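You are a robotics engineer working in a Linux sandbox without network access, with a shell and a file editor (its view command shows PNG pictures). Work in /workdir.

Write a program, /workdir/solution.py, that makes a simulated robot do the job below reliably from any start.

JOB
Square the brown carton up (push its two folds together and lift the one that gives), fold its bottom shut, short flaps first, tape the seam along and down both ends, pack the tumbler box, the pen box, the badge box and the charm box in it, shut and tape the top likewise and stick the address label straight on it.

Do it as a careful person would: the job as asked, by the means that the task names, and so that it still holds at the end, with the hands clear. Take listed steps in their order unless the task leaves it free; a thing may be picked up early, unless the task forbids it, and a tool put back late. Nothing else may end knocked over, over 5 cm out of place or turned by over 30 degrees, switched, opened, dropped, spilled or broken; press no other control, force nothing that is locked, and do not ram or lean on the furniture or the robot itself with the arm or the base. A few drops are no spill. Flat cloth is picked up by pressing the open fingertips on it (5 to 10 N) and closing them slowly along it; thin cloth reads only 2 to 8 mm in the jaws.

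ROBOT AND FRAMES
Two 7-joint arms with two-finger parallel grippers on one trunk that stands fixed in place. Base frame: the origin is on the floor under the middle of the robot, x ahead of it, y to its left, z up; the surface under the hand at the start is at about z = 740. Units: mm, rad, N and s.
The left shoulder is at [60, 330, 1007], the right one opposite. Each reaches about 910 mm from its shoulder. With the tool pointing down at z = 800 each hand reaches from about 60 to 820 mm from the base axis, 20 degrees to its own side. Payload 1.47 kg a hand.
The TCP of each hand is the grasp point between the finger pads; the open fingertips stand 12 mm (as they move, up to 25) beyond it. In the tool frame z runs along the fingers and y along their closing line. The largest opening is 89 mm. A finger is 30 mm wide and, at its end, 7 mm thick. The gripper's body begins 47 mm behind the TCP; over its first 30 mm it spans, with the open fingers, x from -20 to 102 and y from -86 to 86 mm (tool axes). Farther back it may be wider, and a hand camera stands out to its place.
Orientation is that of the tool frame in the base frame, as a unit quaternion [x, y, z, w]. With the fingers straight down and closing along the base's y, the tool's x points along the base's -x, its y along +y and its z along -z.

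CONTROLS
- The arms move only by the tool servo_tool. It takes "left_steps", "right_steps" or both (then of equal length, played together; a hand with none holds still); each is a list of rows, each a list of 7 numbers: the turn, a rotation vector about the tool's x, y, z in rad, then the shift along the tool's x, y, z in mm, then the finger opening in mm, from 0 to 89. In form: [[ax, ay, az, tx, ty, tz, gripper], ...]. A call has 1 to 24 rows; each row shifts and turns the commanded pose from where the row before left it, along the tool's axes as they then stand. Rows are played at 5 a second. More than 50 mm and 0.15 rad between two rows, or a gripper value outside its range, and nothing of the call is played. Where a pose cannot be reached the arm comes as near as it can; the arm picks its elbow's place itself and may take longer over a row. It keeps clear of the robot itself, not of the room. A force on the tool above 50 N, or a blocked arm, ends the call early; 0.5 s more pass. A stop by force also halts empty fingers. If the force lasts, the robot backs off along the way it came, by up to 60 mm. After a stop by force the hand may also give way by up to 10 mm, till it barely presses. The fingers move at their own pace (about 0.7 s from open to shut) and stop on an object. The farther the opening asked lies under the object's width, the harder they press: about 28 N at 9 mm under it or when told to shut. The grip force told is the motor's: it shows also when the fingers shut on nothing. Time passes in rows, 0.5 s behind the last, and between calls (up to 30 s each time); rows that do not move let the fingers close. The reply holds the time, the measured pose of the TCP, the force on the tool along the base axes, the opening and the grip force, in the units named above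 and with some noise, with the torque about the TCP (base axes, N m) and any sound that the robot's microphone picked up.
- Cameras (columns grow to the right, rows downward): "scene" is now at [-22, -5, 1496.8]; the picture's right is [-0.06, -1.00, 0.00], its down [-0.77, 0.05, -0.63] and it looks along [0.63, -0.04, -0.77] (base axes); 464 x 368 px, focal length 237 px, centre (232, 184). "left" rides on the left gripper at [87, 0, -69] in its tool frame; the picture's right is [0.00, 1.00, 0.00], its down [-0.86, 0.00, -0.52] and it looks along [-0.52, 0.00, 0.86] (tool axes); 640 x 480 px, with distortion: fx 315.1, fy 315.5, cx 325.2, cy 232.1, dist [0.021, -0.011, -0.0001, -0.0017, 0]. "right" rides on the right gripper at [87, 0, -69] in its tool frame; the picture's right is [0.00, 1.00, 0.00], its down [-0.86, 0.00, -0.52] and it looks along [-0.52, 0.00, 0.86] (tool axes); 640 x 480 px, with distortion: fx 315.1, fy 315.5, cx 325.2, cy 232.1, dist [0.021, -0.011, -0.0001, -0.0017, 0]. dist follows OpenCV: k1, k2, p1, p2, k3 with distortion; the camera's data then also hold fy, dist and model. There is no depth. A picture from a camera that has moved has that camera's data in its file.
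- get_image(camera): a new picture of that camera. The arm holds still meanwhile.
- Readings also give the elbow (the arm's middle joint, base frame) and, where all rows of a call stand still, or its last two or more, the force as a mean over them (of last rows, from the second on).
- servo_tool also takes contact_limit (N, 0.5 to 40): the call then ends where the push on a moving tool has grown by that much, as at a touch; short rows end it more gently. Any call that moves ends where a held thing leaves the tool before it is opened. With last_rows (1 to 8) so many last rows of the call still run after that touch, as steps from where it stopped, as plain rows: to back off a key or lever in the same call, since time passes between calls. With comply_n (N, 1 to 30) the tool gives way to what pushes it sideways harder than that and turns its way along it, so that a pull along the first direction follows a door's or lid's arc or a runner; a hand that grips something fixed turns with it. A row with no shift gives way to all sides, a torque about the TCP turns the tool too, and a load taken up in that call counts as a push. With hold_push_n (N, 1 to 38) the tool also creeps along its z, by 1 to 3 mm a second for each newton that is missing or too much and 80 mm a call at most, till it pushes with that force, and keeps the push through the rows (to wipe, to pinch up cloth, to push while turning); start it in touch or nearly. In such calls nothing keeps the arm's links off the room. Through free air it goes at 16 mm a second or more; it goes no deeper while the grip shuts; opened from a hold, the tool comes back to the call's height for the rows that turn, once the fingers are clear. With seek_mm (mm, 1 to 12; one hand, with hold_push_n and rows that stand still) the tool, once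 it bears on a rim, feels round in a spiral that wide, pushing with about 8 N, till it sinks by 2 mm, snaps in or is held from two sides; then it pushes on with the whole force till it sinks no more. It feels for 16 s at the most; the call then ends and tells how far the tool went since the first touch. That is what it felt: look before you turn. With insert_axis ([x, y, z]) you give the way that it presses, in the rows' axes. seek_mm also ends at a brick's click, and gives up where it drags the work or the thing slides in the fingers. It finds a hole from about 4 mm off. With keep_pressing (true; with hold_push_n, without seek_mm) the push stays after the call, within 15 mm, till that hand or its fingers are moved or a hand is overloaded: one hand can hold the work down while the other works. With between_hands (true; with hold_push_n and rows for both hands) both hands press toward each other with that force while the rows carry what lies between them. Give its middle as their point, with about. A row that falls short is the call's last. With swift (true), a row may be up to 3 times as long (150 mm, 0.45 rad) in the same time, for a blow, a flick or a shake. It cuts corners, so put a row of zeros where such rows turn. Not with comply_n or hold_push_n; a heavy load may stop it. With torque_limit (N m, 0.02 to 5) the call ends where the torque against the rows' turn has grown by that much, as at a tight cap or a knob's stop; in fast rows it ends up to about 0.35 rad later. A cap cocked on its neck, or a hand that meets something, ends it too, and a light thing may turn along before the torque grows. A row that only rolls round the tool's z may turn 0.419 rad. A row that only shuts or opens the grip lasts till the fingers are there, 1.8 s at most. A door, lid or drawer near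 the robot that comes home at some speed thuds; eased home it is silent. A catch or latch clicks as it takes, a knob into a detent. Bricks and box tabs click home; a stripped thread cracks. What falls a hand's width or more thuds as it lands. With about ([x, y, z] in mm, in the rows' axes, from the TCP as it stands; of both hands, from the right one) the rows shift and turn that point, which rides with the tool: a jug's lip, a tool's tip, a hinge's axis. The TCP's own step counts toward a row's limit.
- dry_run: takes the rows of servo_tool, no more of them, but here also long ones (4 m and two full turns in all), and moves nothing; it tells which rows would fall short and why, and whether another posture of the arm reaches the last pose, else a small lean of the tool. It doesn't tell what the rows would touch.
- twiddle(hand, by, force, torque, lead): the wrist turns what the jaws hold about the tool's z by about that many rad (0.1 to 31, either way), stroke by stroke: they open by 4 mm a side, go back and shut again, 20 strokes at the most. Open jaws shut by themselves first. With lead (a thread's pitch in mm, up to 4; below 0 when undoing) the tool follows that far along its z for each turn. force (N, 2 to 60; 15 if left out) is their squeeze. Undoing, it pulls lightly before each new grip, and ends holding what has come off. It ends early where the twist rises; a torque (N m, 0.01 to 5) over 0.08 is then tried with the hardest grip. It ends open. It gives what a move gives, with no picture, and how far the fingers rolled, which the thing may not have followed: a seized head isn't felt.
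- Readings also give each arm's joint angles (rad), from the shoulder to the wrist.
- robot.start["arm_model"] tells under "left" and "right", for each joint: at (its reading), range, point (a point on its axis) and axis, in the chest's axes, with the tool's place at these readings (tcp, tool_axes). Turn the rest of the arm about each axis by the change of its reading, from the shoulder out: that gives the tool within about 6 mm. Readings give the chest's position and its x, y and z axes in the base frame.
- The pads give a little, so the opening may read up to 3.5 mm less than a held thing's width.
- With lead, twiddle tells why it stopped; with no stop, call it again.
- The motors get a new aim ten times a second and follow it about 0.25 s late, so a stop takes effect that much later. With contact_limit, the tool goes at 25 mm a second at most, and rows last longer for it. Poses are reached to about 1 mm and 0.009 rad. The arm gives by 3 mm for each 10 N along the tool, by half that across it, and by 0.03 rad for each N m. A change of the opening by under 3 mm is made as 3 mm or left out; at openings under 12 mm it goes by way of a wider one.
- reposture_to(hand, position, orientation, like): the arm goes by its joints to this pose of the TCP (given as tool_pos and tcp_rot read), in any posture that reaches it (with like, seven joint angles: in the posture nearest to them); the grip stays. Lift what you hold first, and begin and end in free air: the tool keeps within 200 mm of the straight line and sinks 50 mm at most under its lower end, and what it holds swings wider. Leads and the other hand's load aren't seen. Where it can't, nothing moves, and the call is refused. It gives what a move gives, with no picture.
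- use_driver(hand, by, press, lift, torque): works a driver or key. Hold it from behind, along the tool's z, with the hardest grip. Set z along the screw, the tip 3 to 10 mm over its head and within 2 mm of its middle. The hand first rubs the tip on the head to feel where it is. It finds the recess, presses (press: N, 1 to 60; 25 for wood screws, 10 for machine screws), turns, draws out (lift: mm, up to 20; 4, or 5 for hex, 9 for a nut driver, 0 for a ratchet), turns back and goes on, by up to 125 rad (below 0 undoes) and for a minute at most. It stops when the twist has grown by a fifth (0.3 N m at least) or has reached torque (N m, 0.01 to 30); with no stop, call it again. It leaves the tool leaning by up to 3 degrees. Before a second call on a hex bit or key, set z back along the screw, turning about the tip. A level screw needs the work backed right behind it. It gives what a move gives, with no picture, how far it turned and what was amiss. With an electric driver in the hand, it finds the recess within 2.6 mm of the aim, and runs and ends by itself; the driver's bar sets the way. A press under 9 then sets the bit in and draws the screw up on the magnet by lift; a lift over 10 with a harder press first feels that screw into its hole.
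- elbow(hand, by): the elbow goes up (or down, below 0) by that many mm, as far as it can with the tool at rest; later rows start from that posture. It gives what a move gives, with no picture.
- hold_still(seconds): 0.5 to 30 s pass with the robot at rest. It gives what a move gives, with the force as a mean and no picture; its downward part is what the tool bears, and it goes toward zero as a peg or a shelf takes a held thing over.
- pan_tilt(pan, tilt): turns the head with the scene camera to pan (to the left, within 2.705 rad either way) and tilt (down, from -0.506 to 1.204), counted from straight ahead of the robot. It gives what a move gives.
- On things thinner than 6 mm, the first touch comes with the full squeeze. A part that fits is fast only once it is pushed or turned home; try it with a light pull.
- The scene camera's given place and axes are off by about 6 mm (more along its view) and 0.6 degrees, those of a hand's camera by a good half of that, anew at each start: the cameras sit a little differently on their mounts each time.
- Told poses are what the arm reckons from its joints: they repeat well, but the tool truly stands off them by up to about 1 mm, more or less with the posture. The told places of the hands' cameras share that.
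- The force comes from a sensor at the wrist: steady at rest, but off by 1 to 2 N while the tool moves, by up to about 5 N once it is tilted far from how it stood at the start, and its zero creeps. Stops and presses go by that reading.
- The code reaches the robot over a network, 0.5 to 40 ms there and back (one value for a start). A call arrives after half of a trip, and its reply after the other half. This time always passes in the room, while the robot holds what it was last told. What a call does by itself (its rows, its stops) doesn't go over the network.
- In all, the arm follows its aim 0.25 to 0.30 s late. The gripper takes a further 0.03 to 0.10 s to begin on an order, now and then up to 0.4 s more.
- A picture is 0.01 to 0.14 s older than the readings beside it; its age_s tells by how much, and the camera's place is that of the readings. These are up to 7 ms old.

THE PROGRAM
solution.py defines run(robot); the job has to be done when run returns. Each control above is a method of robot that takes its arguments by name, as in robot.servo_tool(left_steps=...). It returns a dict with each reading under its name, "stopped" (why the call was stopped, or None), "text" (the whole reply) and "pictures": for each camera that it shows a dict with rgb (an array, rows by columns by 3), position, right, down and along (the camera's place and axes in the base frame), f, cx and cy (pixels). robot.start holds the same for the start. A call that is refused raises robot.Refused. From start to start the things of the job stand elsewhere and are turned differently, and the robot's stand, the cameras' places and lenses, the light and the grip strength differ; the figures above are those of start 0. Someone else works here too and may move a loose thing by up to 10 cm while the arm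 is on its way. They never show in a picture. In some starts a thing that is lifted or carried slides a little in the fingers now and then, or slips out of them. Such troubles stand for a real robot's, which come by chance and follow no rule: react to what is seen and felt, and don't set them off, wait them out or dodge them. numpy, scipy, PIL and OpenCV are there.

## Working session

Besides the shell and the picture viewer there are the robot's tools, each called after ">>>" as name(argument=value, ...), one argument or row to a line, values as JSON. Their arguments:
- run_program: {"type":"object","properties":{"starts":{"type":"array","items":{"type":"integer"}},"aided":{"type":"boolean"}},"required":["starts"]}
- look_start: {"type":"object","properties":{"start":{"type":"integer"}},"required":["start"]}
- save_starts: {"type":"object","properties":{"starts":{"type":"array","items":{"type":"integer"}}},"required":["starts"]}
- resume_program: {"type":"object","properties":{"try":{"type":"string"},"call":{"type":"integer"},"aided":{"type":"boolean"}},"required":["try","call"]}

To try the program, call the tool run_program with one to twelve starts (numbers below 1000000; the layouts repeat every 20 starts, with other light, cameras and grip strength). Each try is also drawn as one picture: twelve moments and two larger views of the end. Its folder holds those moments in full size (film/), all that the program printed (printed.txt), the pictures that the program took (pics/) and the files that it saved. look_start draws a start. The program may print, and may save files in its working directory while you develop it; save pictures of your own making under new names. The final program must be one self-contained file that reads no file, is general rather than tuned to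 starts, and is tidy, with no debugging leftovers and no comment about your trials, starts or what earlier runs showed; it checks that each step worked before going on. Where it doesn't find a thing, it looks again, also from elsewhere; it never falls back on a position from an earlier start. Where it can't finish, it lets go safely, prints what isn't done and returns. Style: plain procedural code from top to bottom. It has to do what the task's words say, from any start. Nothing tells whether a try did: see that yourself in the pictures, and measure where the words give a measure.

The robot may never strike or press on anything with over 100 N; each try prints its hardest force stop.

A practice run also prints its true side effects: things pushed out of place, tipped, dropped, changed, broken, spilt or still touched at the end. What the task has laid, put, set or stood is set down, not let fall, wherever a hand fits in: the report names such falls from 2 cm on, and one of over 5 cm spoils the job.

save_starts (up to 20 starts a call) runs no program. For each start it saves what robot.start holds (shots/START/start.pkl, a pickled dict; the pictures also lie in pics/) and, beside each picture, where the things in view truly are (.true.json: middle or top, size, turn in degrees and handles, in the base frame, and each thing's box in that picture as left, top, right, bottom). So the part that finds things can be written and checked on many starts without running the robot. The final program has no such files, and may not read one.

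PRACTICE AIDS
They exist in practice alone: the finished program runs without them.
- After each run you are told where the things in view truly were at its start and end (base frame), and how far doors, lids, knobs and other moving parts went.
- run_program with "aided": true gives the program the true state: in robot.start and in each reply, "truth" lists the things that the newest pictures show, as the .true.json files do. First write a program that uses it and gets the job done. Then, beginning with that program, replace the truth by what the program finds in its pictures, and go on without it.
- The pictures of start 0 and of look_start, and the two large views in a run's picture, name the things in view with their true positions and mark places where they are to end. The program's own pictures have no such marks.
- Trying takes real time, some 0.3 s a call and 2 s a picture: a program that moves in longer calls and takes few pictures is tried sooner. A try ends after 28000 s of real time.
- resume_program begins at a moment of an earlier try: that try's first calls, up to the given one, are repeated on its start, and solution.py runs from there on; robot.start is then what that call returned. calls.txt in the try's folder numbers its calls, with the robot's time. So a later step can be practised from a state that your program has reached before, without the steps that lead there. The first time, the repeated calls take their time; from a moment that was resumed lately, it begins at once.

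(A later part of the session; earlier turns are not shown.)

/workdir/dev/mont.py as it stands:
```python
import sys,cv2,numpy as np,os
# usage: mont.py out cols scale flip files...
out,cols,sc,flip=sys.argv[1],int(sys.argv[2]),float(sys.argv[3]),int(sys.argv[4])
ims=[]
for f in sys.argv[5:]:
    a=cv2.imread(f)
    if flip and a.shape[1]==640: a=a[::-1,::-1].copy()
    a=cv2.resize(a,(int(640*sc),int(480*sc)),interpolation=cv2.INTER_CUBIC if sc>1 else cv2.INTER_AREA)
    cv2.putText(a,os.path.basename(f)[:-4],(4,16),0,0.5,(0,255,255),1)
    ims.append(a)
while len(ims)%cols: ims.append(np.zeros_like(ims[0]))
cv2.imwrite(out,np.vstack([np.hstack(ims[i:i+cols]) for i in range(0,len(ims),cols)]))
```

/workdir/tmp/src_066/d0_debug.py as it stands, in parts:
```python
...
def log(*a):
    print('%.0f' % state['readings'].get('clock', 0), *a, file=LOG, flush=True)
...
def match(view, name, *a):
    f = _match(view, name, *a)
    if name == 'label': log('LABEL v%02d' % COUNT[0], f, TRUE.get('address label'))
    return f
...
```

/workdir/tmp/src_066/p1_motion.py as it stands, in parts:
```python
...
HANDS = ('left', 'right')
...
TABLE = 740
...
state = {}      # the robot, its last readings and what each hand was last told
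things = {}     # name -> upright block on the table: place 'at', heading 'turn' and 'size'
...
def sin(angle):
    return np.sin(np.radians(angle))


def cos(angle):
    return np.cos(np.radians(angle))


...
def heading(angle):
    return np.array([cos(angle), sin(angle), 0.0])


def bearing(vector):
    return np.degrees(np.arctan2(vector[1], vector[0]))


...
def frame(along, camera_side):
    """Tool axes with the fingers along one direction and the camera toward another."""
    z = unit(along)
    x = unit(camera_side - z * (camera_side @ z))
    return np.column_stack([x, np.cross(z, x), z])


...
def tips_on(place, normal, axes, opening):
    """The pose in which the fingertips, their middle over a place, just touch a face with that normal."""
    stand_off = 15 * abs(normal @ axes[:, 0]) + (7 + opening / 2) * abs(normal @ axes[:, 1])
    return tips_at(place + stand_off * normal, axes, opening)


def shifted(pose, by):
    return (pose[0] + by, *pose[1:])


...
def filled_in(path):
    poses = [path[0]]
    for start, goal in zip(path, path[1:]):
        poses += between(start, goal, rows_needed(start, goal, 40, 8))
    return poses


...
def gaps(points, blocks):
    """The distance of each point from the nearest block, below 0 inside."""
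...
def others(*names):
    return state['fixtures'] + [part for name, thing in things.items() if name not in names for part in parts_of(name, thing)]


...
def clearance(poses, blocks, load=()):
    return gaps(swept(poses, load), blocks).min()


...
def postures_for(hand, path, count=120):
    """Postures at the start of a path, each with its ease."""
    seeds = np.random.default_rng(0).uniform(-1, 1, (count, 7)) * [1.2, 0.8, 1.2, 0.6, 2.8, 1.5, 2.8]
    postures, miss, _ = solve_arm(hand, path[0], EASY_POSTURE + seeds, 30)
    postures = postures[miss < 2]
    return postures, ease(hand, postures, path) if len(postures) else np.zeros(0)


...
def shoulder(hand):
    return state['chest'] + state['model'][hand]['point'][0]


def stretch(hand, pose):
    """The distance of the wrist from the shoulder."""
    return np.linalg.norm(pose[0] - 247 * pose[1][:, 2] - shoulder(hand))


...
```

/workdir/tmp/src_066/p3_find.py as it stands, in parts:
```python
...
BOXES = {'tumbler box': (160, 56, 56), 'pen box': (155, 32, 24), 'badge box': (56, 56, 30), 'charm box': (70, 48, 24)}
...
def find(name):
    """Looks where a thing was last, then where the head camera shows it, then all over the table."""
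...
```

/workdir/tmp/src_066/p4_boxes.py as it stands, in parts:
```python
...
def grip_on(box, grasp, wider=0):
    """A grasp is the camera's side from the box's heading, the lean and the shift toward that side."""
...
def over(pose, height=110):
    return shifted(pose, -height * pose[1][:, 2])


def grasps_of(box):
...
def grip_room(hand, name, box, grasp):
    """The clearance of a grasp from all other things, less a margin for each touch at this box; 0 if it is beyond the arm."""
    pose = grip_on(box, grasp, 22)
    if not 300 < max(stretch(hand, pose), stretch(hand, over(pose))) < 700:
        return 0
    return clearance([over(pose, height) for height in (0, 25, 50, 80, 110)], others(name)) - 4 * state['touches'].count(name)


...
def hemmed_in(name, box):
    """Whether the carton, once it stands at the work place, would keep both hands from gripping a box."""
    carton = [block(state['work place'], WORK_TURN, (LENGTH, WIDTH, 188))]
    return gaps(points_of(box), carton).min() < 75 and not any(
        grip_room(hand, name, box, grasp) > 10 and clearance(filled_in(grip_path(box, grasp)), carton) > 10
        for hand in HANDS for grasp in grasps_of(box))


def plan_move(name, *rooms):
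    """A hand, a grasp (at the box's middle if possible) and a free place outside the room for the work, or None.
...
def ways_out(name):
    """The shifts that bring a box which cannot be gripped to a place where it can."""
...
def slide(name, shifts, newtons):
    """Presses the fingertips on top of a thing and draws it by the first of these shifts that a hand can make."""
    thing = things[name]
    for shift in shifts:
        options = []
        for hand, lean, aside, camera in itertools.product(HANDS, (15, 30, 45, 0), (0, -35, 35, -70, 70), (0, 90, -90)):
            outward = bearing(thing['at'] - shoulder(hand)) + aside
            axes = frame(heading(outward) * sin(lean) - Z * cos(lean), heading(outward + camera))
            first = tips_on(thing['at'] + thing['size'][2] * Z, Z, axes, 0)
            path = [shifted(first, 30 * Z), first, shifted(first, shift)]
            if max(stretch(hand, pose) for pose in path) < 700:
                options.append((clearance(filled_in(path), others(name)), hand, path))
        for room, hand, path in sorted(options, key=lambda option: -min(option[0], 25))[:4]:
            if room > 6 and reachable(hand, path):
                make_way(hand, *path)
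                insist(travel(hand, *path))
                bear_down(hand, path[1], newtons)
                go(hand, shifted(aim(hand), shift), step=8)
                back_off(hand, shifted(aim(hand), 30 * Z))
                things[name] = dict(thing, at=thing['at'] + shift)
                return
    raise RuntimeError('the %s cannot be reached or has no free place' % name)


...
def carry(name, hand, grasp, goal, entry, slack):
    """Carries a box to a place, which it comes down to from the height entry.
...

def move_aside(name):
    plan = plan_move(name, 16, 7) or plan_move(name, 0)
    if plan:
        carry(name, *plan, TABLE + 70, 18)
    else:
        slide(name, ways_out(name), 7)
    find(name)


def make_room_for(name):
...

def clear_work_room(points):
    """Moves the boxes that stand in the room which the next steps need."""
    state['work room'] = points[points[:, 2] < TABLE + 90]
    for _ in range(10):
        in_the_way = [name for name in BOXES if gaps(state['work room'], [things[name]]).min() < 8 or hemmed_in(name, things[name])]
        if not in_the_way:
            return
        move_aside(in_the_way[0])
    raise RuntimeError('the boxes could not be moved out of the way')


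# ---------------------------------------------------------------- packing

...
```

```bash
cd /workdir; sed -n 245,365p src/p5_carton.py; python3 - <<'E'
import glob,re,numpy as np
n=0
for d in sorted(glob.glob('runs/0[4-6]*_start*/log.txt')):
    last={}; steps=[]; L=open(d).read().split('\n')
    if not L or '== survey' not in L[0]: continue
    n+=1
    for i,l in enumerate(L):
        m=re.match(r'(\d+) SPOT v\d+ (carton|gun|label block|\w+ box) .*true \[\s*([-\d.]+),?\s+([-\d.]+)',l)
        if m:
            p=np.array([float(m[3]),float(m[4])]); k=m[2]
            if k in last and np.linalg.norm(p-last[k][0])>25:
                between=[x.split('== ')[1] for x in L[last[k][1]:i] if '== ' in x]
                b=' '.join(between)
                if k=='carton' and ('turn_carton' in b or 'plan_drag' in b or 'raise_fold' in b): pass
                elif k=='gun' and 'gun' in b: pass
                elif 'box' in k and any(w+' '+k in b for w in ('carry','slide','lay_flat')) and any('set_jaws<seize' in x or '<slide' in x for x in L[last[k][1]:i]): pass
                else: print(d[5:-8],m[1],k,(p-last[k][0]).round(),'since',L[last[k][1]].split()[0],b[-90:])
            last[k]=(p,i)
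print(n)
E
```

```text
        release_carton()
        raise RuntimeError('the hands found no hold on the carton')
    state['carton held'] = True
    insist(both(pose_of, *[(stage,) for stage in stages[1:-1]], (stages[-1], 115, 18), step=20, twist=5))
    both(pose_of, (stages[-1], 115, -4), step=2, contact_limit=4)
    release_carton()
    state['carton forms'] = [form]
    things['carton'] = block(*stages[-1][:2], form[0])


def release_carton():
    line = unit(point(aim('left')[0] - aim('right')[0], 0))
    for distance, step in ((14, 3), (22, 20)):
        move({hand: [shifted(aim(hand), distance * SIDE[hand] * line)] for hand in HANDS}, step=step)
    state['carton held'] = False


def find_carton():
    view = find('carton')
    things['carton']['turn'] = WORK_TURN + wrap(things['carton']['turn'] - WORK_TURN, 180)
    return view


def open_form(height, filling):
    """The carton with its upper flaps standing; what shows inside it, up to the height filling, does not count."""
    return (LENGTH, WIDTH, height), [(cuboid((LENGTH - 6, WIDTH - 6, height)), 1), (cuboid((LENGTH - 7, WIDTH - 7, filling)), 0)]


def stand_carton():
    persist(turn_carton, standing_stages, open_form(271, 0))
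    things['carton']['at'] = state['work place'] - 20 * X
    persist(turn_carton, swivelling_stages, open_form(271, 0))
    find_carton()
    true_up_camera()


def flip_carton():
    persist(turn_carton, flipping_stages, open_form(188, 60))
    find_carton()


# ---------------------------------------------------------------- folding the flaps

def pitched(outward, pitch):
    """Tool axes for a hand that comes from outward, pointing down by pitch, with its camera up."""
    return frame(-outward * cos(pitch) - Z * sin(pitch), Z * cos(pitch) - outward * sin(pitch))


def fold_short_flaps(top):
    """Both hands bend the short flaps past level and hold them there, so that they stay low."""
    def pose_of(hand, angle, gap=0):
        outward = SIDE[hand] * heading(things['carton']['turn'])
        along, normal = Z * cos(angle) - outward * sin(angle), outward * cos(angle) + Z * sin(angle)
        place = in_carton(121.7 * SIDE[hand], 0, top - 5.5) + 55 * along + (1.75 + gap) * normal
        return tips_on(place, normal, pitched(outward, np.interp(angle, [0, 90, 135], [42, 50, 62])), 50)
    for hand in HANDS:
        insist(travel(hand, *[pose_of(hand, *stage) for stage in ((0, 25), (0,), (45,), (90,), (110,), (50,), (40, 100))]))
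    stopped = both(pose_of, (0, 5)) or both(pose_of, *[(angle,) for angle in range(10, 91, 10)], step=12)
    down = not stopped and all(force(hand)[2] < 14 for hand in HANDS)
    if down:
        both(pose_of, (100,), (110,), step=5, contact_limit=8)
        wait(12)
    both(pose_of, *[(angle, 3) for angle in range(100, 49, -10)], step=12)
    both(pose_of, (40, 100))
    if not down:
        raise RuntimeError('the short flaps would not go down')


def edge_pose(hand, top, angle, lift=0):
    """The fingertips bear on the free edge of a long flap: the left ones on the near flap, the right ones on the far one."""
    along, across = heading(things['carton']['turn']), heading(things['carton']['turn'] - 90)
    place, lean = (100, -0.65) if hand == 'left' else (-40, 0.2)
    depth = np.interp(angle, [0, 3, 8, 20, 30, 45, 60, 90], [2.5, 5, 7, 7, 5, 3.2, 2.5, 2])
    edge = in_carton(place, -SIDE[hand] * (86.7 - 85 * sin(angle) + 1.75 * cos(angle)), top - 1.8 + 85 * cos(angle) + 1.75 * sin(angle))
    return tips_on(edge + (lift - depth) * Z, Z, frame(-Z + lean * along, across), 0)


def fold_long_flaps(top):
    """While the right hand keeps the short flaps down, the left folds the near flap; then the right folds the far one."""
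    angles = (0, 3, 8, 14, 20, 30, 45, 60, 75, 90)
    paths = {hand: [edge_pose(hand, top, 0, 15)] + [edge_pose(hand, top, angle) for angle in angles] for hand in HANDS}
    keep_down = [(in_carton(0, 35, top + height), frame(-Z, heading(things['carton']['turn'] - 90)), 89) for height in (125, 50, 1.5)]
    insist(travel('right', *keep_down, keep_down[0], *paths['right']))
    insist(travel('left', *paths['left']))
    insist(go('right', keep_down[1]) or go('right', keep_down[2], step=8))
    for hand in HANDS:
        insist(go(hand, *paths[hand], step=6))
        if force(hand)[2] > 15:
            raise RuntimeError('a long flap would not go down')
        if hand == 'left':
            back_off('right', opened(keep_down[0], 40), edge_pose('right', top, 0, 25))
        wait(5)
        back_off(hand, *[edge_pose(hand, top, angle, 6) for angle in (80, 65, 50, 40)], edge_pose(hand, top, 40, 70))


def folded_form(top, angle=52):
    """The carton with its short flaps in, and its long ones at that angle; folded ones spring half open again."""
    height = top - TABLE
    flaps = [np.vstack([cuboid((240, 0, 0), (0, (87 - reach * sin(angle)) * side), height + reach * cos(angle)) for reach in (0, 85)])
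             for side in (-1, 1)]
    return (LENGTH, WIDTH, height + 8 + 85 * cos(angle)), [(part, 1) for part in [cuboid((LENGTH, WIDTH, height - 2))] + flaps]


def fold_flaps(top):
    state['carton forms'].append(folded_form(top, 0))
    persist(fold_short_flaps, top)
    state['carton forms'] = [folded_form(top, 0), folded_form(top)]
    persist(fold_long_flaps, top)
    state['carton forms'] = [folded_form(top)]
    find_carton()


def centre_carton(top):
    """Brings the folded carton back to the work place if it has been pushed off it."""
    carton = things['carton']
    if np.linalg.norm(carton['at'] - state['work place']) > 20 or abs(carton['turn'] - WORK_TURN) > 5:
        persist(turn_carton, lambda *placing: swivelling_stages(*placing, 136 if top == INVERTED else 73), state['carton forms'][0])
        find_carton()
042_start8 60 pen box [ 8. 60.] since 38 
044_start10 64 pen box [-81.  78.] since 37 lower left
044_start10 522 tumbler box [-122. -164.] since 498 lower left
044_start10 621 pen box [ 57. -58.] since 595 lower left
044_start11 471 tumbler box [ -46. -162.] since 447 lower left
044_start11 563 pen box [-27. -18.] since 536 lower left
044_start11 647 badge box [ -97. -133.] since 615 lower left
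045_start26 72 pen box [-204.   27.] since 40 lower left
045_start33 61 tumbler box [-67.  52.] since 39 lower left
045_start33 96 pen box [-276.  386.] since 68 lower right
045_start36 63 badge box [-32.  39.] since 39 lower left
045_start38 72 pen box [-77.  64.] since 47 lower left
046_start100 71 badge box [-324.  259.] since 38 lower right
046_start100 686 tumbler box [-62. -93.] since 660 lower left
046_start100 763 pen box [-46. -29.] since 746 inside pen box
046_start101 72 pen box [-183.  113.] since 47 lower left
046_start101 549 tumbler box [-168. -218.] since 524 lower left
046_start102 474 tumbler box [-294. -100.] since 442 lower left
046_start102 496 tumbler box [-36. -30.] since 478 lower left lower left
046_start103 561 tumbler box [-201.  -71.] since 527 lower left
046_start103 652 pen box [-91. 126.] since 626 lower left
046_start103 761 charm box [-214.  212.] since 732 lower right
046_start104 58 pen box [-49. 130.] since 33 lower left
046_start104 602 badge box [-174.  -74.] since 580 lower left
046_start105 536 tumbler box [ -35. -281.] since 511 lower left
046_start105 651 badge box [-29. -28.] since 32  0) lower right inside pen box pack badge box 82 747 move_aside badge box bear_down left 7
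046_start105 722 charm box [-327.  -58.] since 696 lower left
046_start106 62 pen box [-192.   21.] since 38 lower left
046_start106 526 tumbler box [-231. -322.] since 503 lower left
046_start106 711 charm box [-281.  -27.] since 688 lower left
046_start107 500 tumbler box [  85. -402.] since 464 lower left
046_start108 57 pen box [-16.  29.] since 38 lower left
046_start108 511 tumbler box [ -73. -238.] since 483 lower left
046_start109 66 pen box [-4. 35.] since 39 lower left
046_start111 478 tumbler box [ -51. -160.] since 446 lower left
046_start111 608 badge box [-101. -135.] since 579 lower left
046_start112 75 charm box [-251.  265.] since 47 lower right
046_start112 546 tumbler box [-241.  -62.] since 515 lower left
049_start11 57 tumbler box [-28. -61.] since 35 lower left
049_start11 81 tumbler box [80. 79.] since 57 
049_start11 103 tumbler box [-77. -81.] since 81 lay_flat tumbler box
050_start102 474 tumbler box [ 23. -13.] since 454 
050_start102 509 tumbler box [-371.  -56.] since 483 lower left
050_start102 597 pen box [-395.   77.] since 572 lower left
050_start102 704 charm box [-218.  153.] since 678 lower left
050_start103 92 pen box [-89. 129.] since 60 lower left
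050_start103 600 pen box [327. 148.] since 574 lower left
050_start103 632 tumbler box [-174. -101.] since 604 lower left
050_start103 726 pen box [-329. -150.] since 703 lower left
050_start103 837 charm box [-215.  214.] since 808 lower right
050_start103 865 charm box [-20. -80.] since 846 inside charm box
050_start105 454 carton [64. -5.] since 297 8942970498 roll -2 lift_gun 928.5 lay_gun_down lower right keep_gun_at_home is_taped 928.5
050_start106 63 pen box [-192.   89.] since 39 lower left
050_start109 71 pen box [-4. 34.] since 45 lower left
050_start109 448 carton [-68.  62.] since 297 8315712549 roll -2 lift_gun 928.5 lay_gun_down lower right keep_gun_at_home is_taped 928.5
050_start113 70 pen box [-159.  265.] since 43 lower right
050_start114 567 tumbler box [ 110. -320.] since 538 lower left
050_start114 584 tumbler box [ 25. -73.] since 570 inside tumbler box
050_start114 616 tumbler box [ 3. 43.] since 594 lower right
050_start114 776 charm box [-263. -160.] since 754 lower left
050_start115 501 tumbler box [  35. -335.] since 477 lower left
050_start116 485 tumbler box [-80. -66.] since 459 lower left
050_start116 657 charm box [-207.   75.] since 622 lower right
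050_start117 490 tumbler box [36. 62.] since 474 inside tumbler box
050_start117 660 charm box [-393.  -18.] since 633 lower left
050_start118 58 pen box [63. 26.] since 49 
050_start118 519 carton [50. 64.] since 301 t_gun 928.5 lay_gun_down keep_gun_at_home take_gun lay_gun_down lower right is_taped 928.5
050_start119 106 pen box [-46.  41.] since 81 lower left
050_start119 220 pen box [-28. -33.] since 198 lower left
054_start100 76 badge box [-322.  257.] since 42 lower right
054_start100 568 carton [-68. 125.] since 408 9296363874 roll -2 lift_gun 928.5 lay_gun_down lower right keep_gun_at_home is_taped 928.5
054_start100 710 carton [-8. 26.] since 606 38162432 roll -8.0 lift_gun 928.5 lay_gun_down lower right keep_gun_at_home is_taped 928.5
054_start100 839 carton [-8. 26.] since 746 l -8.0 lift_gun 928.5 lay_gun_down keep_gun_at_home take_gun turn_gun_round is_taped 928.5
054_start103 73 pen box [-90. 128.] since 50 lower left
054_start103 716 carton [-10.  24.] since 605 85550856 roll -8.0 lift_gun 928.5 lay_gun_down lower right keep_gun_at_home is_taped 928.5
054_start103 855 carton [-10.  23.] since 749  -7.67135039854422 lift_gun 928.5 lay_gun_down lower right keep_gun_at_home is_taped 928.5
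054_start103 996 carton [-12.  27.] since 887 21890214 roll -8.0 lift_gun 928.5 lay_gun_down lower right keep_gun_at_home is_taped 928.5
054_start103 1137 carton [-12.  25.] since 1029 01648996 roll -8.0 lift_gun 928.5 lay_gun_down lower right keep_gun_at_home is_taped 928.5
054_start105 425 carton [-56.  94.] since 294  4.544478524732667 lift_gun 928.5 lay_gun_down lower right keep_gun_at_home is_taped 928.5
054_start105 569 carton [-8. 24.] since 456 -7.201982842466641 lift_gun 928.5 lay_gun_down lower right keep_gun_at_home is_taped 928.5
054_start105 827 carton [-9. 25.] since 725 -6.727803450952752 lift_gun 928.5 lay_gun_down lower right keep_gun_at_home is_taped 928.5
054_start106 63 pen box [-193.   91.] since 37 lower left
054_start106 420 carton [-68. 130.] since 275  6.019296666611151 lift_gun 928.5 lay_gun_down lower right keep_gun_at_home is_taped 928.5
054_start106 563 carton [-10.  26.] since 456 25367065 roll -8.0 lift_gun 928.5 lay_gun_down lower right keep_gun_at_home is_taped 928.5
054_start106 986 carton [-10.  24.] since 882 39158685 roll -8.0 lift_gun 928.5 lay_gun_down lower right keep_gun_at_home is_taped 928.5
054_start106 1292 carton [-14.  30.] since 1161  928.5 lay_gun_down keep_gun_at_home take_gun turn_gun_round turn_gun_round is_taped 928.5
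054_start109 64 pen box [-1. 36.] since 40 lower left
054_start110 64 pen box [-99.  85.] since 41 lower left
054_start110 527 tumbler box [  0. -95.] since 516 
054_start110 558 tumbler box [-137.  -39.] since 535 lower left
054_start113 69 pen box [-156.  265.] since 42 lower right
054_start113 660 carton [-9. 24.] since 554 26161305 roll -8.0 lift_gun 928.5 lay_gun_down lower right keep_gun_at_home is_taped 928.5
054_start113 799 carton [-11.  26.] since 692 47423302 roll -8.0 lift_gun 928.5 lay_gun_down lower right keep_gun_at_home is_taped 928.5
054_start113 1070 carton [-12.  26.] since 967 89778506 roll -8.0 lift_gun 928.5 lay_gun_down lower right keep_gun_at_home is_taped 928.5
054_start113 1203 carton [-10.  28.] since 1102 50411729 roll -8.0 lift_gun 928.5 lay_gun_down lower right keep_gun_at_home is_taped 928.5
054_start114 557 carton [-84. 119.] since 415  5.707237062672451 lift_gun 928.5 lay_gun_down lower right keep_gun_at_home is_taped 928.5
054_start115 371 carton [-64.  86.] since 244  roll -8.0 roll -2 lift_gun 928.5 lay_gun_down lower right keep_gun_at_home is_taped 928.5
054_start116 701 carton [-83. 130.] since 557 5.9069762476595455 lift_gun 928.5 lay_gun_down lower right keep_gun_at_home is_taped 928.5
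054_start116 987 carton [-12.  26.] since 879 -7.949436694694331 lift_gun 928.5 lay_gun_down lower right keep_gun_at_home is_taped 928.5
054_start116 1127 carton [-10.  24.] since 1023 44953422 roll -8.0 lift_gun 928.5 lay_gun_down lower right keep_gun_at_home is_taped 928.5
054_start116 1264 carton [-12.  26.] since 1159 75606458 roll -8.0 lift_gun 928.5 lay_gun_down lower right keep_gun_at_home is_taped 928.5
054_start118 69 pen box [-77.  63.] since 45 lower left
054_start118 791 carton [-10.  26.] since 606 _gun_down keep_gun_at_home take_gun turn_gun_round lay_gun_down lower right is_taped 928.5
054_start118 1050 carton [-10.  28.] since 946 09931209 roll -8.0 lift_gun 928.5 lay_gun_down lower right keep_gun_at_home is_taped 928.5
054_start118 1185 carton [-11.  26.] since 1081 40684827 roll -8.0 lift_gun 928.5 lay_gun_down lower right keep_gun_at_home is_taped 928.5
058_start120 70 badge box [-320.  257.] since 41 lower right
058_start120 94 charm box [-31.  52.] since 74 lower left
058_start120 572 tumbler box [-148.   -3.] since 546 lower left
058_start120 724 charm box [ 21. -48.] since 705 inside charm box
058_start121 83 pen box [-178.  113.] since 60 lower left
058_start121 121 badge box [-134.  125.] since 94 lower right
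058_start121 576 carton [41. -3.] since 412 2292823135 roll -2 lift_gun 928.5 lay_gun_down lower right keep_gun_at_home is_taped 928.5
058_start122 476 tumbler box [-339.  -68.] since 452 lower left
058_start122 562 pen box [-390.   76.] since 538 lower left
058_start122 666 charm box [-272.  184.] since 641 lower left
058_start123 86 pen box [-86. 126.] since 53 lower left
058_start123 760 carton [40. -2.] since 588 6036410326 roll -2 lift_gun 928.5 lay_gun_down lower right keep_gun_at_home is_taped 928.5
058_start124 397 carton [30. -4.] since 235 6866238496 roll -2 lift_gun 928.5 lay_gun_down lower right keep_gun_at_home is_taped 928.5
058_start125 462 carton [34. -2.] since 298 7675046272 roll -2 lift_gun 928.5 lay_gun_down lower right keep_gun_at_home is_taped 928.5
058_start126 46 pen box [-69.  30.] since 38 
058_start126 79 charm box [-341.  226.] since 52 lower left
058_start126 451 carton [32. -2.] since 286 3837182673 roll -2 lift_gun 928.5 lay_gun_down lower right keep_gun_at_home is_taped 928.5
058_start127 414 carton [35. -2.] since 249 0603394995 roll -2 lift_gun 928.5 lay_gun_down lower right keep_gun_at_home is_taped 928.5
058_start128 55 pen box [-30.  28.] since 36 lower left
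058_start130 62 pen box [-103.   82.] since 40 lower left
058_start130 536 tumbler box [-110. -163.] since 513 lower left
058_start131 405 carton [43. -1.] since 244 9111008185 roll -2 lift_gun 928.5 lay_gun_down lower right keep_gun_at_home is_taped 928.5
061_start141 81 pen box [-90.  23.] since 61 lower left
061_start141 730 tumbler box [-347.  -68.] since 706 lower left
061_start141 1154 carton [ 20. -16.] since 987 3540833223 roll -2 lift_gun 845.5 lay_gun_down lower right keep_gun_at_home is_taped 845.5
061_start143 91 pen box [-94. 121.] since 68 lower left
061_start143 619 pen box [105. -89.] since 588 lower left
061_start143 646 tumbler box [-176. -106.] since 623 lower left
061_start143 804 charm box [-213.  212.] since 776 lower right
061_start145 472 carton [ 31. -12.] since 311 5697859858 roll -2 lift_gun 928.5 lay_gun_down lower right keep_gun_at_home is_taped 928.5
061_start145 752 tumbler box [-119. -220.] since 728 lower left
061_start145 939 charm box [-383.  -28.] since 917 lower left
061_start146 58 pen box [-117.   30.] since 39 lower left
061_start146 96 charm box [-329.  256.] since 67 lower right
061_start146 689 tumbler box [-216. -290.] since 655 lower left
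061_start146 910 charm box [  -2. -210.] since 886 lower left
061_start146 938 charm box [ 22. -77.] since 918 inside charm box
061_start146 973 charm box [-23.  76.] since 945 lower left
061_start147 67 pen box [-173.   98.] since 43 lower left
061_start147 531 tumbler box [   0. -280.] since 508 lower left
061_start149 71 pen box [-1. 36.] since 46 lower left
061_start149 680 charm box [-461.   51.] since 656 lower left
061_start151 496 tumbler box [ -43. -163.] since 472 lower left
061_start151 633 badge box [-184.  -73.] since 601 lower left
061_start152 74 charm box [-252.  268.] since 48 lower right
061_start152 542 tumbler box [-245.  -62.] since 517 lower left
061_start152 689 charm box [ 11. -75.] since 674 inside charm box
061_start154 579 tumbler box [ 132. -348.] since 551 lower right
061_start154 738 charm box [-266. -161.] since 717 lower left
061_start157 506 tumbler box [ -1. -51.] since 491 inside tumbler box
061_start157 667 charm box [-397.  -16.] since 641 lower left
061_start158 75 pen box [-85.  58.] since 52 lower left
061_start158 674 tumbler box [  57. -224.] since 652 lower left
061_start158 806 badge box [-310. -186.] since 778 lower left
061_start159 647 pen box [ 102. -188.] since 615 lower left
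061_start159 680 tumbler box [-233. -177.] since 657 lower left
061_start159 844 charm box [ -55. -257.] since 822 lower left
064_start160 68 badge box [-310.  256.] since 41 lower right
064_start160 90 charm box [-22.  20.] since 72 lower left
064_start161 81 pen box [-184.  113.] since 58 lower left
064_start163 83 pen box [-86. 126.] since 52 lower left
064_start163 464 carton [-68. 106.] since 330  3.488171392344629 lift_gun 928.5 lay_gun_down lower right keep_gun_at_home is_taped 928.5
064_start164 61 pen box [ 7. 73.] since 41 lower left
064_start166 59 pen box [-183.   93.] since 36 lower left
064_start168 56 pen box [-1. 29.] since 37 lower left
064_start169 73 pen box [-16.  38.] since 52 lower left
064_start170 62 pen box [-106.   80.] since 38 lower left
065_start172 81 charm box [-302.  297.] since 45 lower right
065_start172 540 tumbler box [-174.   -1.] since 520 lower left
065_start173 111 pen box [-226.  328.] since 78 lower right
065_start174 542 tumbler box [-36. -53.] since 517 lower left
065_start174 714 charm box [-259. -161.] since 688 lower left
065_start175 514 tumbler box [ 126. -396.] since 479 lower left
065_start176 59 badge box [-38.  39.] since 39 lower left
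065_start176 599 tumbler box [-148.   -6.] since 576 lower left
065_start176 758 charm box [-247.  135.] since 730 lower right
065_start177 572 badge box [ 40. -59.] since 557 inside badge box
065_start178 75 pen box [145. 124.] since 51 lower left
065_start178 577 tumbler box [ -67. -195.] since 551 lower left
065_start178 667 pen box [-210. -119.] since 644 lower left
065_start178 740 badge box [-313. -185.] since 718 lower left
065_start180 510 tumbler box [-79. -89.] since 478 lower left
065_start180 632 badge box [-187.  167.] since 609 lower left
065_start180 661 badge box [33.  0.] since 640 inside badge box
065_start181 78 pen box [-184.  110.] since 54 lower left
065_start181 589 tumbler box [-194. -185.] since 560 lower left
065_start183 68 pen box [-59.  -8.] since 52 
065_start183 108 pen box [-50. 141.] since 77 lower left
065_start183 618 tumbler box [-133.   24.] since 587 lower left
065_start183 770 charm box [-174.  151.] since 750 
065_start186 65 pen box [-179.   89.] since 40 lower left
065_start186 564 tumbler box [-226. -293.] since 539 lower left
065_start186 726 charm box [-330.   49.] since 704 lower left
065_start199 519 tumbler box [-281. -205.] since 493 lower left
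065_start199 613 pen box [-94. -72.] since 587 lower left
065_start199 723 charm box [ -45. -286.] since 698 lower left
067_start1008 57 pen box [-22.  28.] since 37 lower left
067_start1008 592 tumbler box [ -76. -239.] since 567 lower left
067_start1011 509 tumbler box [-117.  -70.] since 489 lower left
067_start1011 646 badge box [ -95. -133.] since 614 lower left
067_start177 652 charm box [-393.  -15.] since 630 lower left
067_start202 481 tumbler box [-347.  -66.] since 458 lower left
067_start202 588 pen box [-398.   72.] since 566 lower left
067_start202 692 charm box [-224.  154.] since 666 lower left
067_start204 567 pen box [-59. 133.] since 545 lower left
067_start204 643 badge box [-216.  -40.] since 617 lower left
067_start204 666 badge box [33. 49.] since 651 inside badge box
067_start207 494 tumbler box [-175. -128.] since 472 lower left
067_start208 53 pen box [ 1. 28.] since 35 lower left
067_start208 502 tumbler box [ -53. -269.] since 481 lower left
067_start208 656 badge box [-61. -36.] since 629 inside badge box
067_start209 696 charm box [-351.  -40.] since 675 lower left
067_start210 62 pen box [-112.   82.] since 38 lower left
067_start210 549 tumbler box [ -88. -102.] since 522 lower left
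067_start211 535 tumbler box [ -50. -124.] since 505 lower left
067_start211 624 pen box [-25. -14.] since 603 lower left
067_start211 703 badge box [-105. -134.] since 676 lower left
067_start219 510 tumbler box [-276. -204.] since 486 lower left
067_start219 617 pen box [-106.  -97.] since 592 lower left
067_start219 724 charm box [ -40. -285.] since 701 lower left
115
```

```bash
cd /workdir; f=""; for s in 1011 1008 177 208 211 202 204 207 209 210 219; do f="$f $(ls runs/067_start$s/v*.png | tail -1)"; done; python3 dev/mont.py tmp/m.png 4 0.5 0 $f
```

```text
(no output)
```

View /workdir/tmp/m.png

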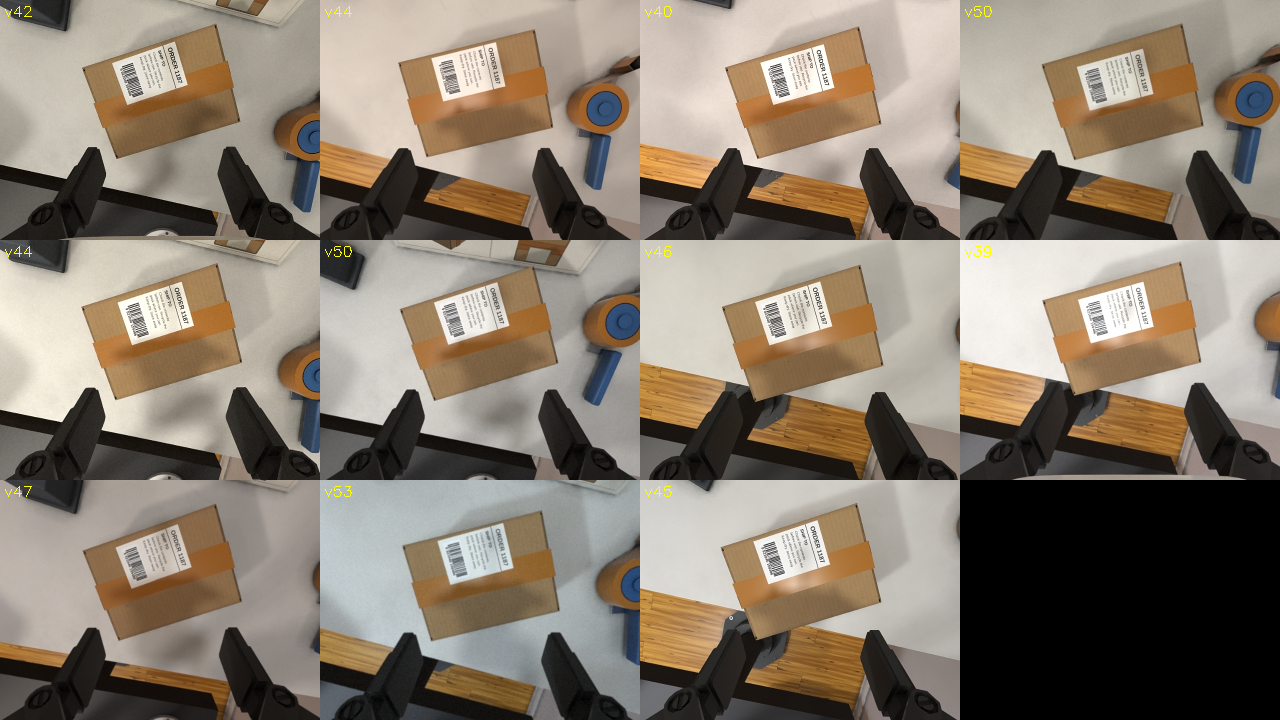

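```bash
cd /workdir; for i in $(seq 57); do [ -s tmp/many_out.txt ] && break; sleep 10; done; grep -c sim tmp/f0.txt tmp/f1.txt; cat tmp/many_out.txt
```

```text
tmp/f0.txt:23
tmp/f1.txt:20
```

```bash
cd /workdir; for i in $(seq 57); do [ -s tmp/many_out.txt ] && break; sleep 10; done; grep -c sim tmp/f0.txt tmp/f1.txt; cat tmp/many_out.txt
```

```text
tmp/f0.txt:40
tmp/f1.txt:39
```

```bash
cd /workdir; for i in $(seq 57); do [ -s tmp/many_out.txt ] && break; sleep 10; done; grep -c sim tmp/f0.txt tmp/f1.txt; cat tmp/many_out.txt
```

```text
tmp/f0.txt:50
tmp/f1.txt:50
98
26: l:pen Stopped: the charm box cannot be reached or has no free place. 
49: drag r:tum r:pen r:bad Stopped: the charm box cannot be reached or has no free place. 
```

```bash
cd /workdir/dev; cat w3.py | head -50; cat > q.py <<'E'
import sys; args = sys.argv[1:]; sys.argv = sys.argv[:1]
exec(open('fake.py').read().split('FAKE = dict')[0])
_slide = slide
def slide(name, shifts, n):
    shifts = list(shifts); print('\nSLIDE', name, len(shifts), 'table', state['table'], 'work', state['work place'][:2], {k: (v['at'][:2].round().tolist(), round(v['turn']), v['size'].round().tolist()) for k, v in things.items()})
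    print(' grips', sorted([(round(grip_room(h, name, things[name], g), 1), h, g) for h in HANDS for g in grasps_of(things[name])])[-5:], [s.round() for s in shifts[:5]])
    return _slide(name, shifts, n)
sys.argv += args
exec('FAKE = dict' + open('fake.py').read().split('FAKE = dict')[1])
E
OMP_NUM_THREADS=1 python3 q.py 26 > ../tmp/a.txt & OMP_NUM_THREADS=1 python3 q.py 49; wait; cat ../tmp/a.txt
```

```text
exec(open('off.py').read())
import copy
def restore(path, s):
    load(s); d,t,f=pickle.load(open(path,'rb')); r=state['robot']; state.update(d); state['robot']=r; state['fixtures']=f; things.clear(); things.update(t)
    state['work room'] = points_of(dict(things['carton'], size=things['carton']['size'] + 20))
class Done(Exception): pass
def make_way(*a): raise Done()
D={}
for p in sorted(glob.glob('/workdir/runs/06[15]_start*/at*flip_carton.pkl')): D[int(p.split('start')[1].split('/')[0])%20]=p
rng=np.random.default_rng(int(sys.argv[1]))
for s in sorted(D)[int(sys.argv[1])::2]:
    restore(D[s],s); base=copy.deepcopy(things); t0=time.time(); res=[]
    for i,name in enumerate(BOXES):
        for k in range(8):
            things.clear(); things.update(copy.deepcopy(base))
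            for o in list(BOXES)[:i]: things.pop(o)
            box=things[name]; box['at']=box['at']+rng.uniform(50,100)*heading(45*k+rng.uniform(0,45))
            if gaps(points_of(box),others(name)).min()<5 or not on_table(box['at'],50): continue
            if max(grip_room(h,name,box,g) for h in HANDS for g in grasps_of(box) if g[2]==0)>12: res.append('.'); continue
            if packing_grasp(name,box,7): res.append('g'); continue
            if plan_move(name,0): res.append('m'); continue
            try: slide(name,ways_out(name),7)
            except Done: res.append('s')
            except RuntimeError: res.append('[%s %s %.0f gap %.0f ways %d]'%(name[:3],box['at'][:2].round(),box['turn'],gaps(points_of(box),others(name)).min(),len(list(ways_out(name)))))
    print(s,state['table'],''.join(res),'%.0f'%(time.time()-t0),flush=True)
49: Pr drag Pl Pr Pl Pl Pr Pr Pr Pl r:tum r:pen r:bad 
SLIDE charm box 12 table [248.1 305.9] work [ 500. -240.] {'charm box': ([768.0, 30.0], -15, [70.0, 48.0, 24.0]), 'carton': ([500.0, -240.0], 120, [247.0, 177.0, 188.0]), 'label block': ([645.0, 29.0], -7, [117.0, 104.0, 92.0]), 'gun': ([568.0, -676.0], 1, [310.0, 126.0, 60.0])}
 grips [(0, 'right', (270, -42, 0)), (0, 'right', (270, -30, 0)), (0, 'right', (270, -15, 0)), (0, 'right', (270, 0, 0)), (0, 'right', (270, 15, 0))] [array([21., 77.,  0.]), array([ 60., 104.,   0.]), array([ 31., 116.,   0.]), array([  0., 120.,   0.]), array([ 80., 139.,   0.])]
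Stopped: the charm box cannot be reached or has no free place. Not done: packing the boxes, folding the top, taping the top, sticking the label on.
   sim 494 cpu 20
26: l:pen 
SLIDE charm box 0 table [380.7 471.7] work [ 510. -230.] {'tumbler box': ([735.0, 337.0], 174, [160.0, 56.0, 56.0]), 'badge box': ([557.0, 223.0], 157, [56.0, 56.0, 30.0]), 'charm box': ([801.0, 14.0], -63, [70.0, 48.0, 24.0]), 'carton': ([591.0, -129.0], 78, [410.0, 272.0, 13.0]), 'label block': ([732.0, 222.0], -3, [117.0, 104.0, 92.0]), 'gun': ([592.0, -496.0], -12, [310.0, 126.0, 60.0]), 'pen box': ([441.0, 120.0], 90, [155.0, 32.0, 24.0])}
 grips [(0, 'right', (270, -15, 0)), (0, 'right', (270, 0, 0)), (0, 'right', (270, 15, 0)), (np.float64(2.9), 'right', (90, -30, 0)), (np.float64(3.3), 'right', (90, -42, 0))] []
Stopped: the charm box cannot be reached or has no free place. Not done: squaring the carton up, standing it on its top flaps, folding the bottom, taping the bottom, turning the carton over, packing the boxes, folding the top, taping the top, sticking the label on.
   sim 32 cpu 6
```

```bash
cd /workdir/dev; cat > q.py <<'E'
import sys; args = sys.argv[1:]; sys.argv = sys.argv[:1]
exec(open('fake.py').read().split('FAKE = dict')[0])
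_slide = slide
def slide(name, shifts, n):
    shifts = list(shifts); thing = things[name]
    print('\nSLIDE', name, 'work gap %.0f' % gaps(state['work room'], [thing]).min(), 'hemmed', hemmed_in(name, thing))
    print(' grips', sorted([(round(float(grip_room(h, name, thing, g)), 1), h, g) for h in HANDS for g in grasps_of(thing) if grip_room(h, name, thing, g)])[-5:])
    print(' grips any stretch', sorted([(round(float(clearance([over(grip_on(thing, g, 22), height) for height in (0, 25, 50, 80, 110)], others(name))), 1), g, [round(stretch(h, grip_on(thing, g))) for h in HANDS]) for g in grasps_of(thing)])[-6:])
    for shift in shifts[:4]:
        options = []
        for hand, lean, aside, camera in itertools.product(HANDS, (15, 30, 45, 0), (0, -35, 35, -70, 70), (0, 90, -90)):
            outward = bearing(thing['at'] - shoulder(hand)) + aside
            axes = frame(heading(outward) * sin(lean) - Z * cos(lean), heading(outward + camera))
            first = tips_on(thing['at'] + thing['size'][2] * Z, Z, axes, 0)
            path = [shifted(first, 30 * Z), first, shifted(first, shift)]
            if max(stretch(hand, pose) for pose in path) < 730:
                options.append((round(float(clearance(filled_in(path), others(name)))), hand[0], lean, aside, camera, round(max(stretch(hand, pose) for pose in path)), round(float(max(postures_for(hand, path, 60)[1], default=0)), 2)))
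        print(shift.round(), sorted(options)[-5:])
    return _slide(name, shifts, n)
sys.argv += args
exec('FAKE = dict' + open('fake.py').read().split('FAKE = dict')[1])
E
OMP_NUM_THREADS=1 python3 q.py 26 > ../tmp/a.txt & OMP_NUM_THREADS=1 python3 q.py 49; wait; cat ../tmp/a.txt
```

```text
49: Pr drag Pl Pr Pl Pl Pr Pr Pr Pl r:tum r:pen r:bad 
SLIDE charm box work gap 227 hemmed False
 grips [(-31.9, 'left', (0, -42, 0)), (-31.9, 'right', (0, -42, 0)), (-26.9, 'right', (90, -42, 0)), (-20.6, 'left', (0, -30, 0))]
 grips any stretch [(4.6, (270, -42, 0), [767, 925]), (5.0, (180, -42, 0), [950, 938]), (13.4, (180, -30, 0), [903, 900]), (14.8, (0, 0, 0), [769, 795]), (19.4, (180, -15, 0), [838, 848]), (24.2, (0, 15, 0), [838, 848])]
[21. 77.  0.] [(4, 'l', 15, 0, 0, 701, 0.5), (5, 'l', 30, -35, 90, 666, 0.5), (10, 'l', 15, 35, 0, 715, 0.5), (12, 'l', 15, -35, -90, 714, 0.5), (12, 'l', 15, -35, 90, 714, 0.5)]
[ 60. 104.   0.] [(-4, 'l', 30, 35, 0, 674, 0.5), (3, 'l', 30, -35, -90, 701, 0.5), (3, 'l', 45, -35, 90, 669, 0.5), (4, 'l', 15, 0, 0, 724, 0.44), (5, 'l', 30, -35, 90, 701, 0.5)]
[ 31. 116.   0.] [(4, 'l', 15, 0, 0, 701, 0.5), (5, 'l', 30, -35, 90, 671, 0.5), (10, 'l', 15, 35, 0, 715, 0.5), (12, 'l', 15, -35, -90, 714, 0.5), (12, 'l', 15, -35, 90, 714, 0.5)]
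[  0. 120.   0.] [(12, 'l', 15, -35, -90, 714, 0.5), (12, 'l', 15, -35, 90, 714, 0.5), (16, 'l', 45, -70, -90, 728, -0.13), (18, 'l', 45, -70, 0, 727, 0.37), (33, 'l', 45, -70, 90, 728, 0.36)]
Stopped: the charm box cannot be reached or has no free place. Not done: packing the boxes, folding the top, taping the top, sticking the label on.
   sim 494 cpu 25
26: l:pen 
SLIDE charm box work gap 7 hemmed False
 grips [(-2.5, 'left', (0, -42, 0)), (2.9, 'right', (90, -30, 0)), (3.3, 'right', (90, -42, 0))]
 grips any stretch [(-2.5, (0, -42, 0), [680, 833]), (-0.7, (270, 0, 0), [805, 817]), (2.9, (90, -30, 0), [727, 685]), (2.9, (90, -15, 0), [763, 748]), (2.9, (270, 15, 0), [763, 748]), (3.3, (90, -42, 0), [706, 642])]
Stopped: the charm box cannot be reached or has no free place. Not done: squaring the carton up, standing it on its top flaps, folding the bottom, taping the bottom, turning the carton over, packing the boxes, folding the top, taping the top, sticking the label on.
   sim 32 cpu 6
```

```bash
cd /workdir; python3 - <<'E'
p='src/p4_boxes.py'; s=open(p).read()
def rep(a,b):
    global s
    assert s.count(a)==1,a
    s=s.replace(a,b)
rep('''draws it by the first of these shifts that a hand can make."""
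    thing = things[name]
    for shift in shifts:
''','''draws it by the first of these shifts that a hand can make, if any."""
    thing = things[name]
    for farthest, shift in itertools.product((700, 722), shifts):
''')
rep("for pose in path) < 700:\n                options","for pose in path) < farthest:\n                options")
rep('''thing['at'] + shift)
                return
    raise RuntimeError('the %s cannot be reached or has no free place' % name)
''','''thing['at'] + shift)
                return True
    return False
''')
rep('''def move_aside(name):
    plan = plan_move(name, 16, 7) or plan_move(name, 0)
    if plan:
        carry(name, *plan, TABLE + 70, 18)
    else:
        slide(name, ways_out(name), 7)
    find(name)
''','''def move_aside(name):
    """Carries or slides a box to a better place and looks at it again. False if there is no way to do that."""
    plan = plan_move(name, 16, 7) or plan_move(name, 0)
    if plan:
        carry(name, *plan, TABLE + 70, 18)
    moved = bool(plan) or slide(name, ways_out(name), 7)
    find(name)
    return moved
''')
old=s[s.index("def clear_work_room"):s.index("# ---------------------------------------------------------------- packing")]
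rep(old,'''def clear_work_room(points):
    """Moves the boxes that stand in the room which the next steps need, and where it can those that stand close to it."""
    state['work room'] = points[points[:, 2] < TABLE + 90]
    for _ in range(10):
        in_the_way = [name for name in BOXES if gaps(state['work room'], [things[name]]).min() < 8 or hemmed_in(name, things[name])]
        if not any(move_aside(name) for name in in_the_way):
            break
    if gaps(state['work room'], [things[name] for name in BOXES]).min() < 0:
        raise RuntimeError('the boxes could not be moved out of the way')


''')
open(p,'w').write(s)
E
grep -n "slide(" src/p*.py; cd dev; OMP_NUM_THREADS=1 python3 fake.py 26 > ../tmp/a.txt & OMP_NUM_THREADS=1 python3 fake.py 49; wait; cat ../tmp/a.txt
```

```text
src/p4_boxes.py:102:def slide(name, shifts, newtons):
src/p4_boxes.py:193:    moved = bool(plan) or slide(name, ways_out(name), 7)
src/p6_tape.py:124:        return slide('gun', [way * min(1, most / np.linalg.norm(way)) for most in (160, 80)], 10)
src/p6_tape.py:151:            return slide('gun', [65 * way - 9 * Z], 8)
src/p6_tape.py:267:def allow_for_slide(extra):
src/p6_tape.py:320:    roll(stages[:4], allow_for_slide(touch_right_end(top)) - 5)
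src/p6_tape.py:327:    extra = allow_for_slide(roll(stages[4:10], -2))
src/p6_tape.py:330:    allow_for_slide(roll(stages[10:-4], extra))
49: Pr drag Pl Pr Pl Pl Pr Pr Pr Pl r:tum r:pen r:bad l:cha r:cha Pr Pl Pr Pr Pr Pl Pl Pl Pl The carton is packed, taped and labelled.
   sim 861 cpu 25
26: l:pen Pl Pl Pl Pr Pl Pl Pr [no room<poise_gun] [-0.8 -0.4  0.2  2.5  1.   0.6  1.8] [ 453. -566. 1021.] [14, 17, 16] Pr Pr Pl Pl l:tum r:tum r:pen r:bad Pl l:cha r:cha Pl Pl Pr Pl Pr [no room<poise_gun] [-0.8 -0.4  0.2  2.5  1.   0.6  1.8] [ 453. -566. 1021.] [3, 15, 15] Pr Pr [take_posture<take_label<stick_label: the left arm fell short] Pl Pl Pl The carton is packed, taped and labelled.
   sim 913 cpu 30
```

```bash
cd /workdir; grep -o "^[0-9]*:\|no room<[a-z_]*\] \[[^]]*\] \[[^]]*\] \[[^]]*\]" tmp/many.txt | tr '\n' ' ' | sed 's/ \([0-9]*:\)/\n\1/g' | grep "no room" | cut -c1-200; grep -c "SWING.*False" runs/06[57]_start*/log.txt | grep -v ":0"; grep -h "fell short" runs/06[57]_start*/log.txt | awk '{print $2,$3}' | sort | uniq -c; grep -n "reposture\|elbow" runs/066_start1008/calls.txt | awk '{printf "%s:%s:%s ", $1, $2, substr($4,1,3)}'
```

```text
28: no room<poise_gun] [-0.7 -0.4  0.   2.5  0.9  0.6  1.8] [ 453. -566. 1021.] [18, 21, 16] no room<poise_gun] [-0.6 -0.4 -0.   2.5  0.9  0.6  1.9] [ 453. -566. 1021.] [6, 19, 21]
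46: no room<poise_gun] [-0.8 -0.4  0.1  2.5  0.9  0.6  1.8] [ 453. -566. 1021.] [22, 25, 24] no room<poise_gun] [-0.8 -0.4  0.1  2.5  0.9  0.6  1.8] [ 453. -566. 1021.] [12, 23, 23]
66: no room<poise_gun] [-0.9 -0.4  0.2  2.5  1.   0.6  1.8] [ 453. -566. 1021.] [21, 24, 23] no room<poise_gun] [-0.9 -0.4  0.2  2.5  1.   0.6  1.8] [ 453. -566. 1021.] [11, 23, 23]
86: no room<poise_gun] [-0.9 -0.4  0.2  2.5  1.   0.6  1.8] [ 453. -566. 1021.] [10, 12, 13] no room<poise_gun] [-0.9 -0.4  0.2  2.5  1.   0.6  1.8] [ 453. -566. 1021.] [-2, 11, 9]
106: no room<poise_gun] [-0.8 -0.4  0.1  2.5  0.9  0.6  1.8] [ 453. -566. 1021.] [14, 16, 17] no room<poise_gun] [-0.8 -0.4  0.1  2.5  0.9  0.6  1.8] [ 453. -566. 1021.] [3, 15, 13]
31: no room<take_posture] [-2.2  1.7  2.4  2.6 -1.   1.8 -0.6] [ 330.  460. 1020.] [-50, -12, -2] no room<take_posture] [-2.2  1.7  2.4  2.6 -1.   1.8 -0.6] [ 330.  460. 1020.] [-50, -12, -2]
45: no room<take_posture] [ 2.2  1.  -2.9  2.7  0.5  1.1 -2. ] [ 330.  460. 1020.] [-23, 1, 20] no room<take_posture] [ 2.2  1.  -2.9  2.7  0.5  1.1 -2. ] [ 330.  460. 1020.] [-23, 1, 20]
65: no room<take_posture] [ 2.2  1.  -2.9  2.7  0.5  1.1 -2. ] [ 330.  460. 1020.] [-22, 3, 21] no room<take_posture] [ 2.2  1.  -2.9  2.7  0.5  1.1 -2. ] [ 330.  460. 1020.] [-22, 3, 21]
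runs/065_start175/log.txt:1
runs/067_start1008/log.txt:2
      4 change_posture<change_posture l
      1 take_posture<take_label l
      1 travel<fold_long_flaps l
82:82:180.8:rep 94:94:216.8:rep 116:116:267.6:rep 119:119:269.4:elb 127:127:287.6:rep 136:136:302.7:rep 138:138:305.8:elb 187:187:393.8:rep 205:205:431.9:rep 208:208:435.0:elb 217:217:454.2:rep 226:226:469.7:rep 228:228:474.2:elb 265:265:537.4:rep 266:266:539.4:rep 267:267:541.0:rep 280:280:565.8:rep 291:291:586.2:rep 292:292:588.1:rep 295:295:590.0:elb 302:302:606.2:rep 311:311:621.8:rep 313:313:626.3:elb 351:351:689.4:rep 352:352:692.2:rep 353:353:693.7:rep 367:367:720.0:rep 377:377:740.5:rep 395:395:794.1:rep 495:495:997.6:rep 537:537:1105.4:rep 540:540:1110.0:rep 541:541:1112.2:rep 544:544:1114.2:elb 552:552:1134.9:rep 561:561:1151.8:rep 563:563:1155.2:elb 612:612:1242.8:rep 635:635:1294.2:rep 643:643:1312.5:rep 651:651:1330.1:rep 
```

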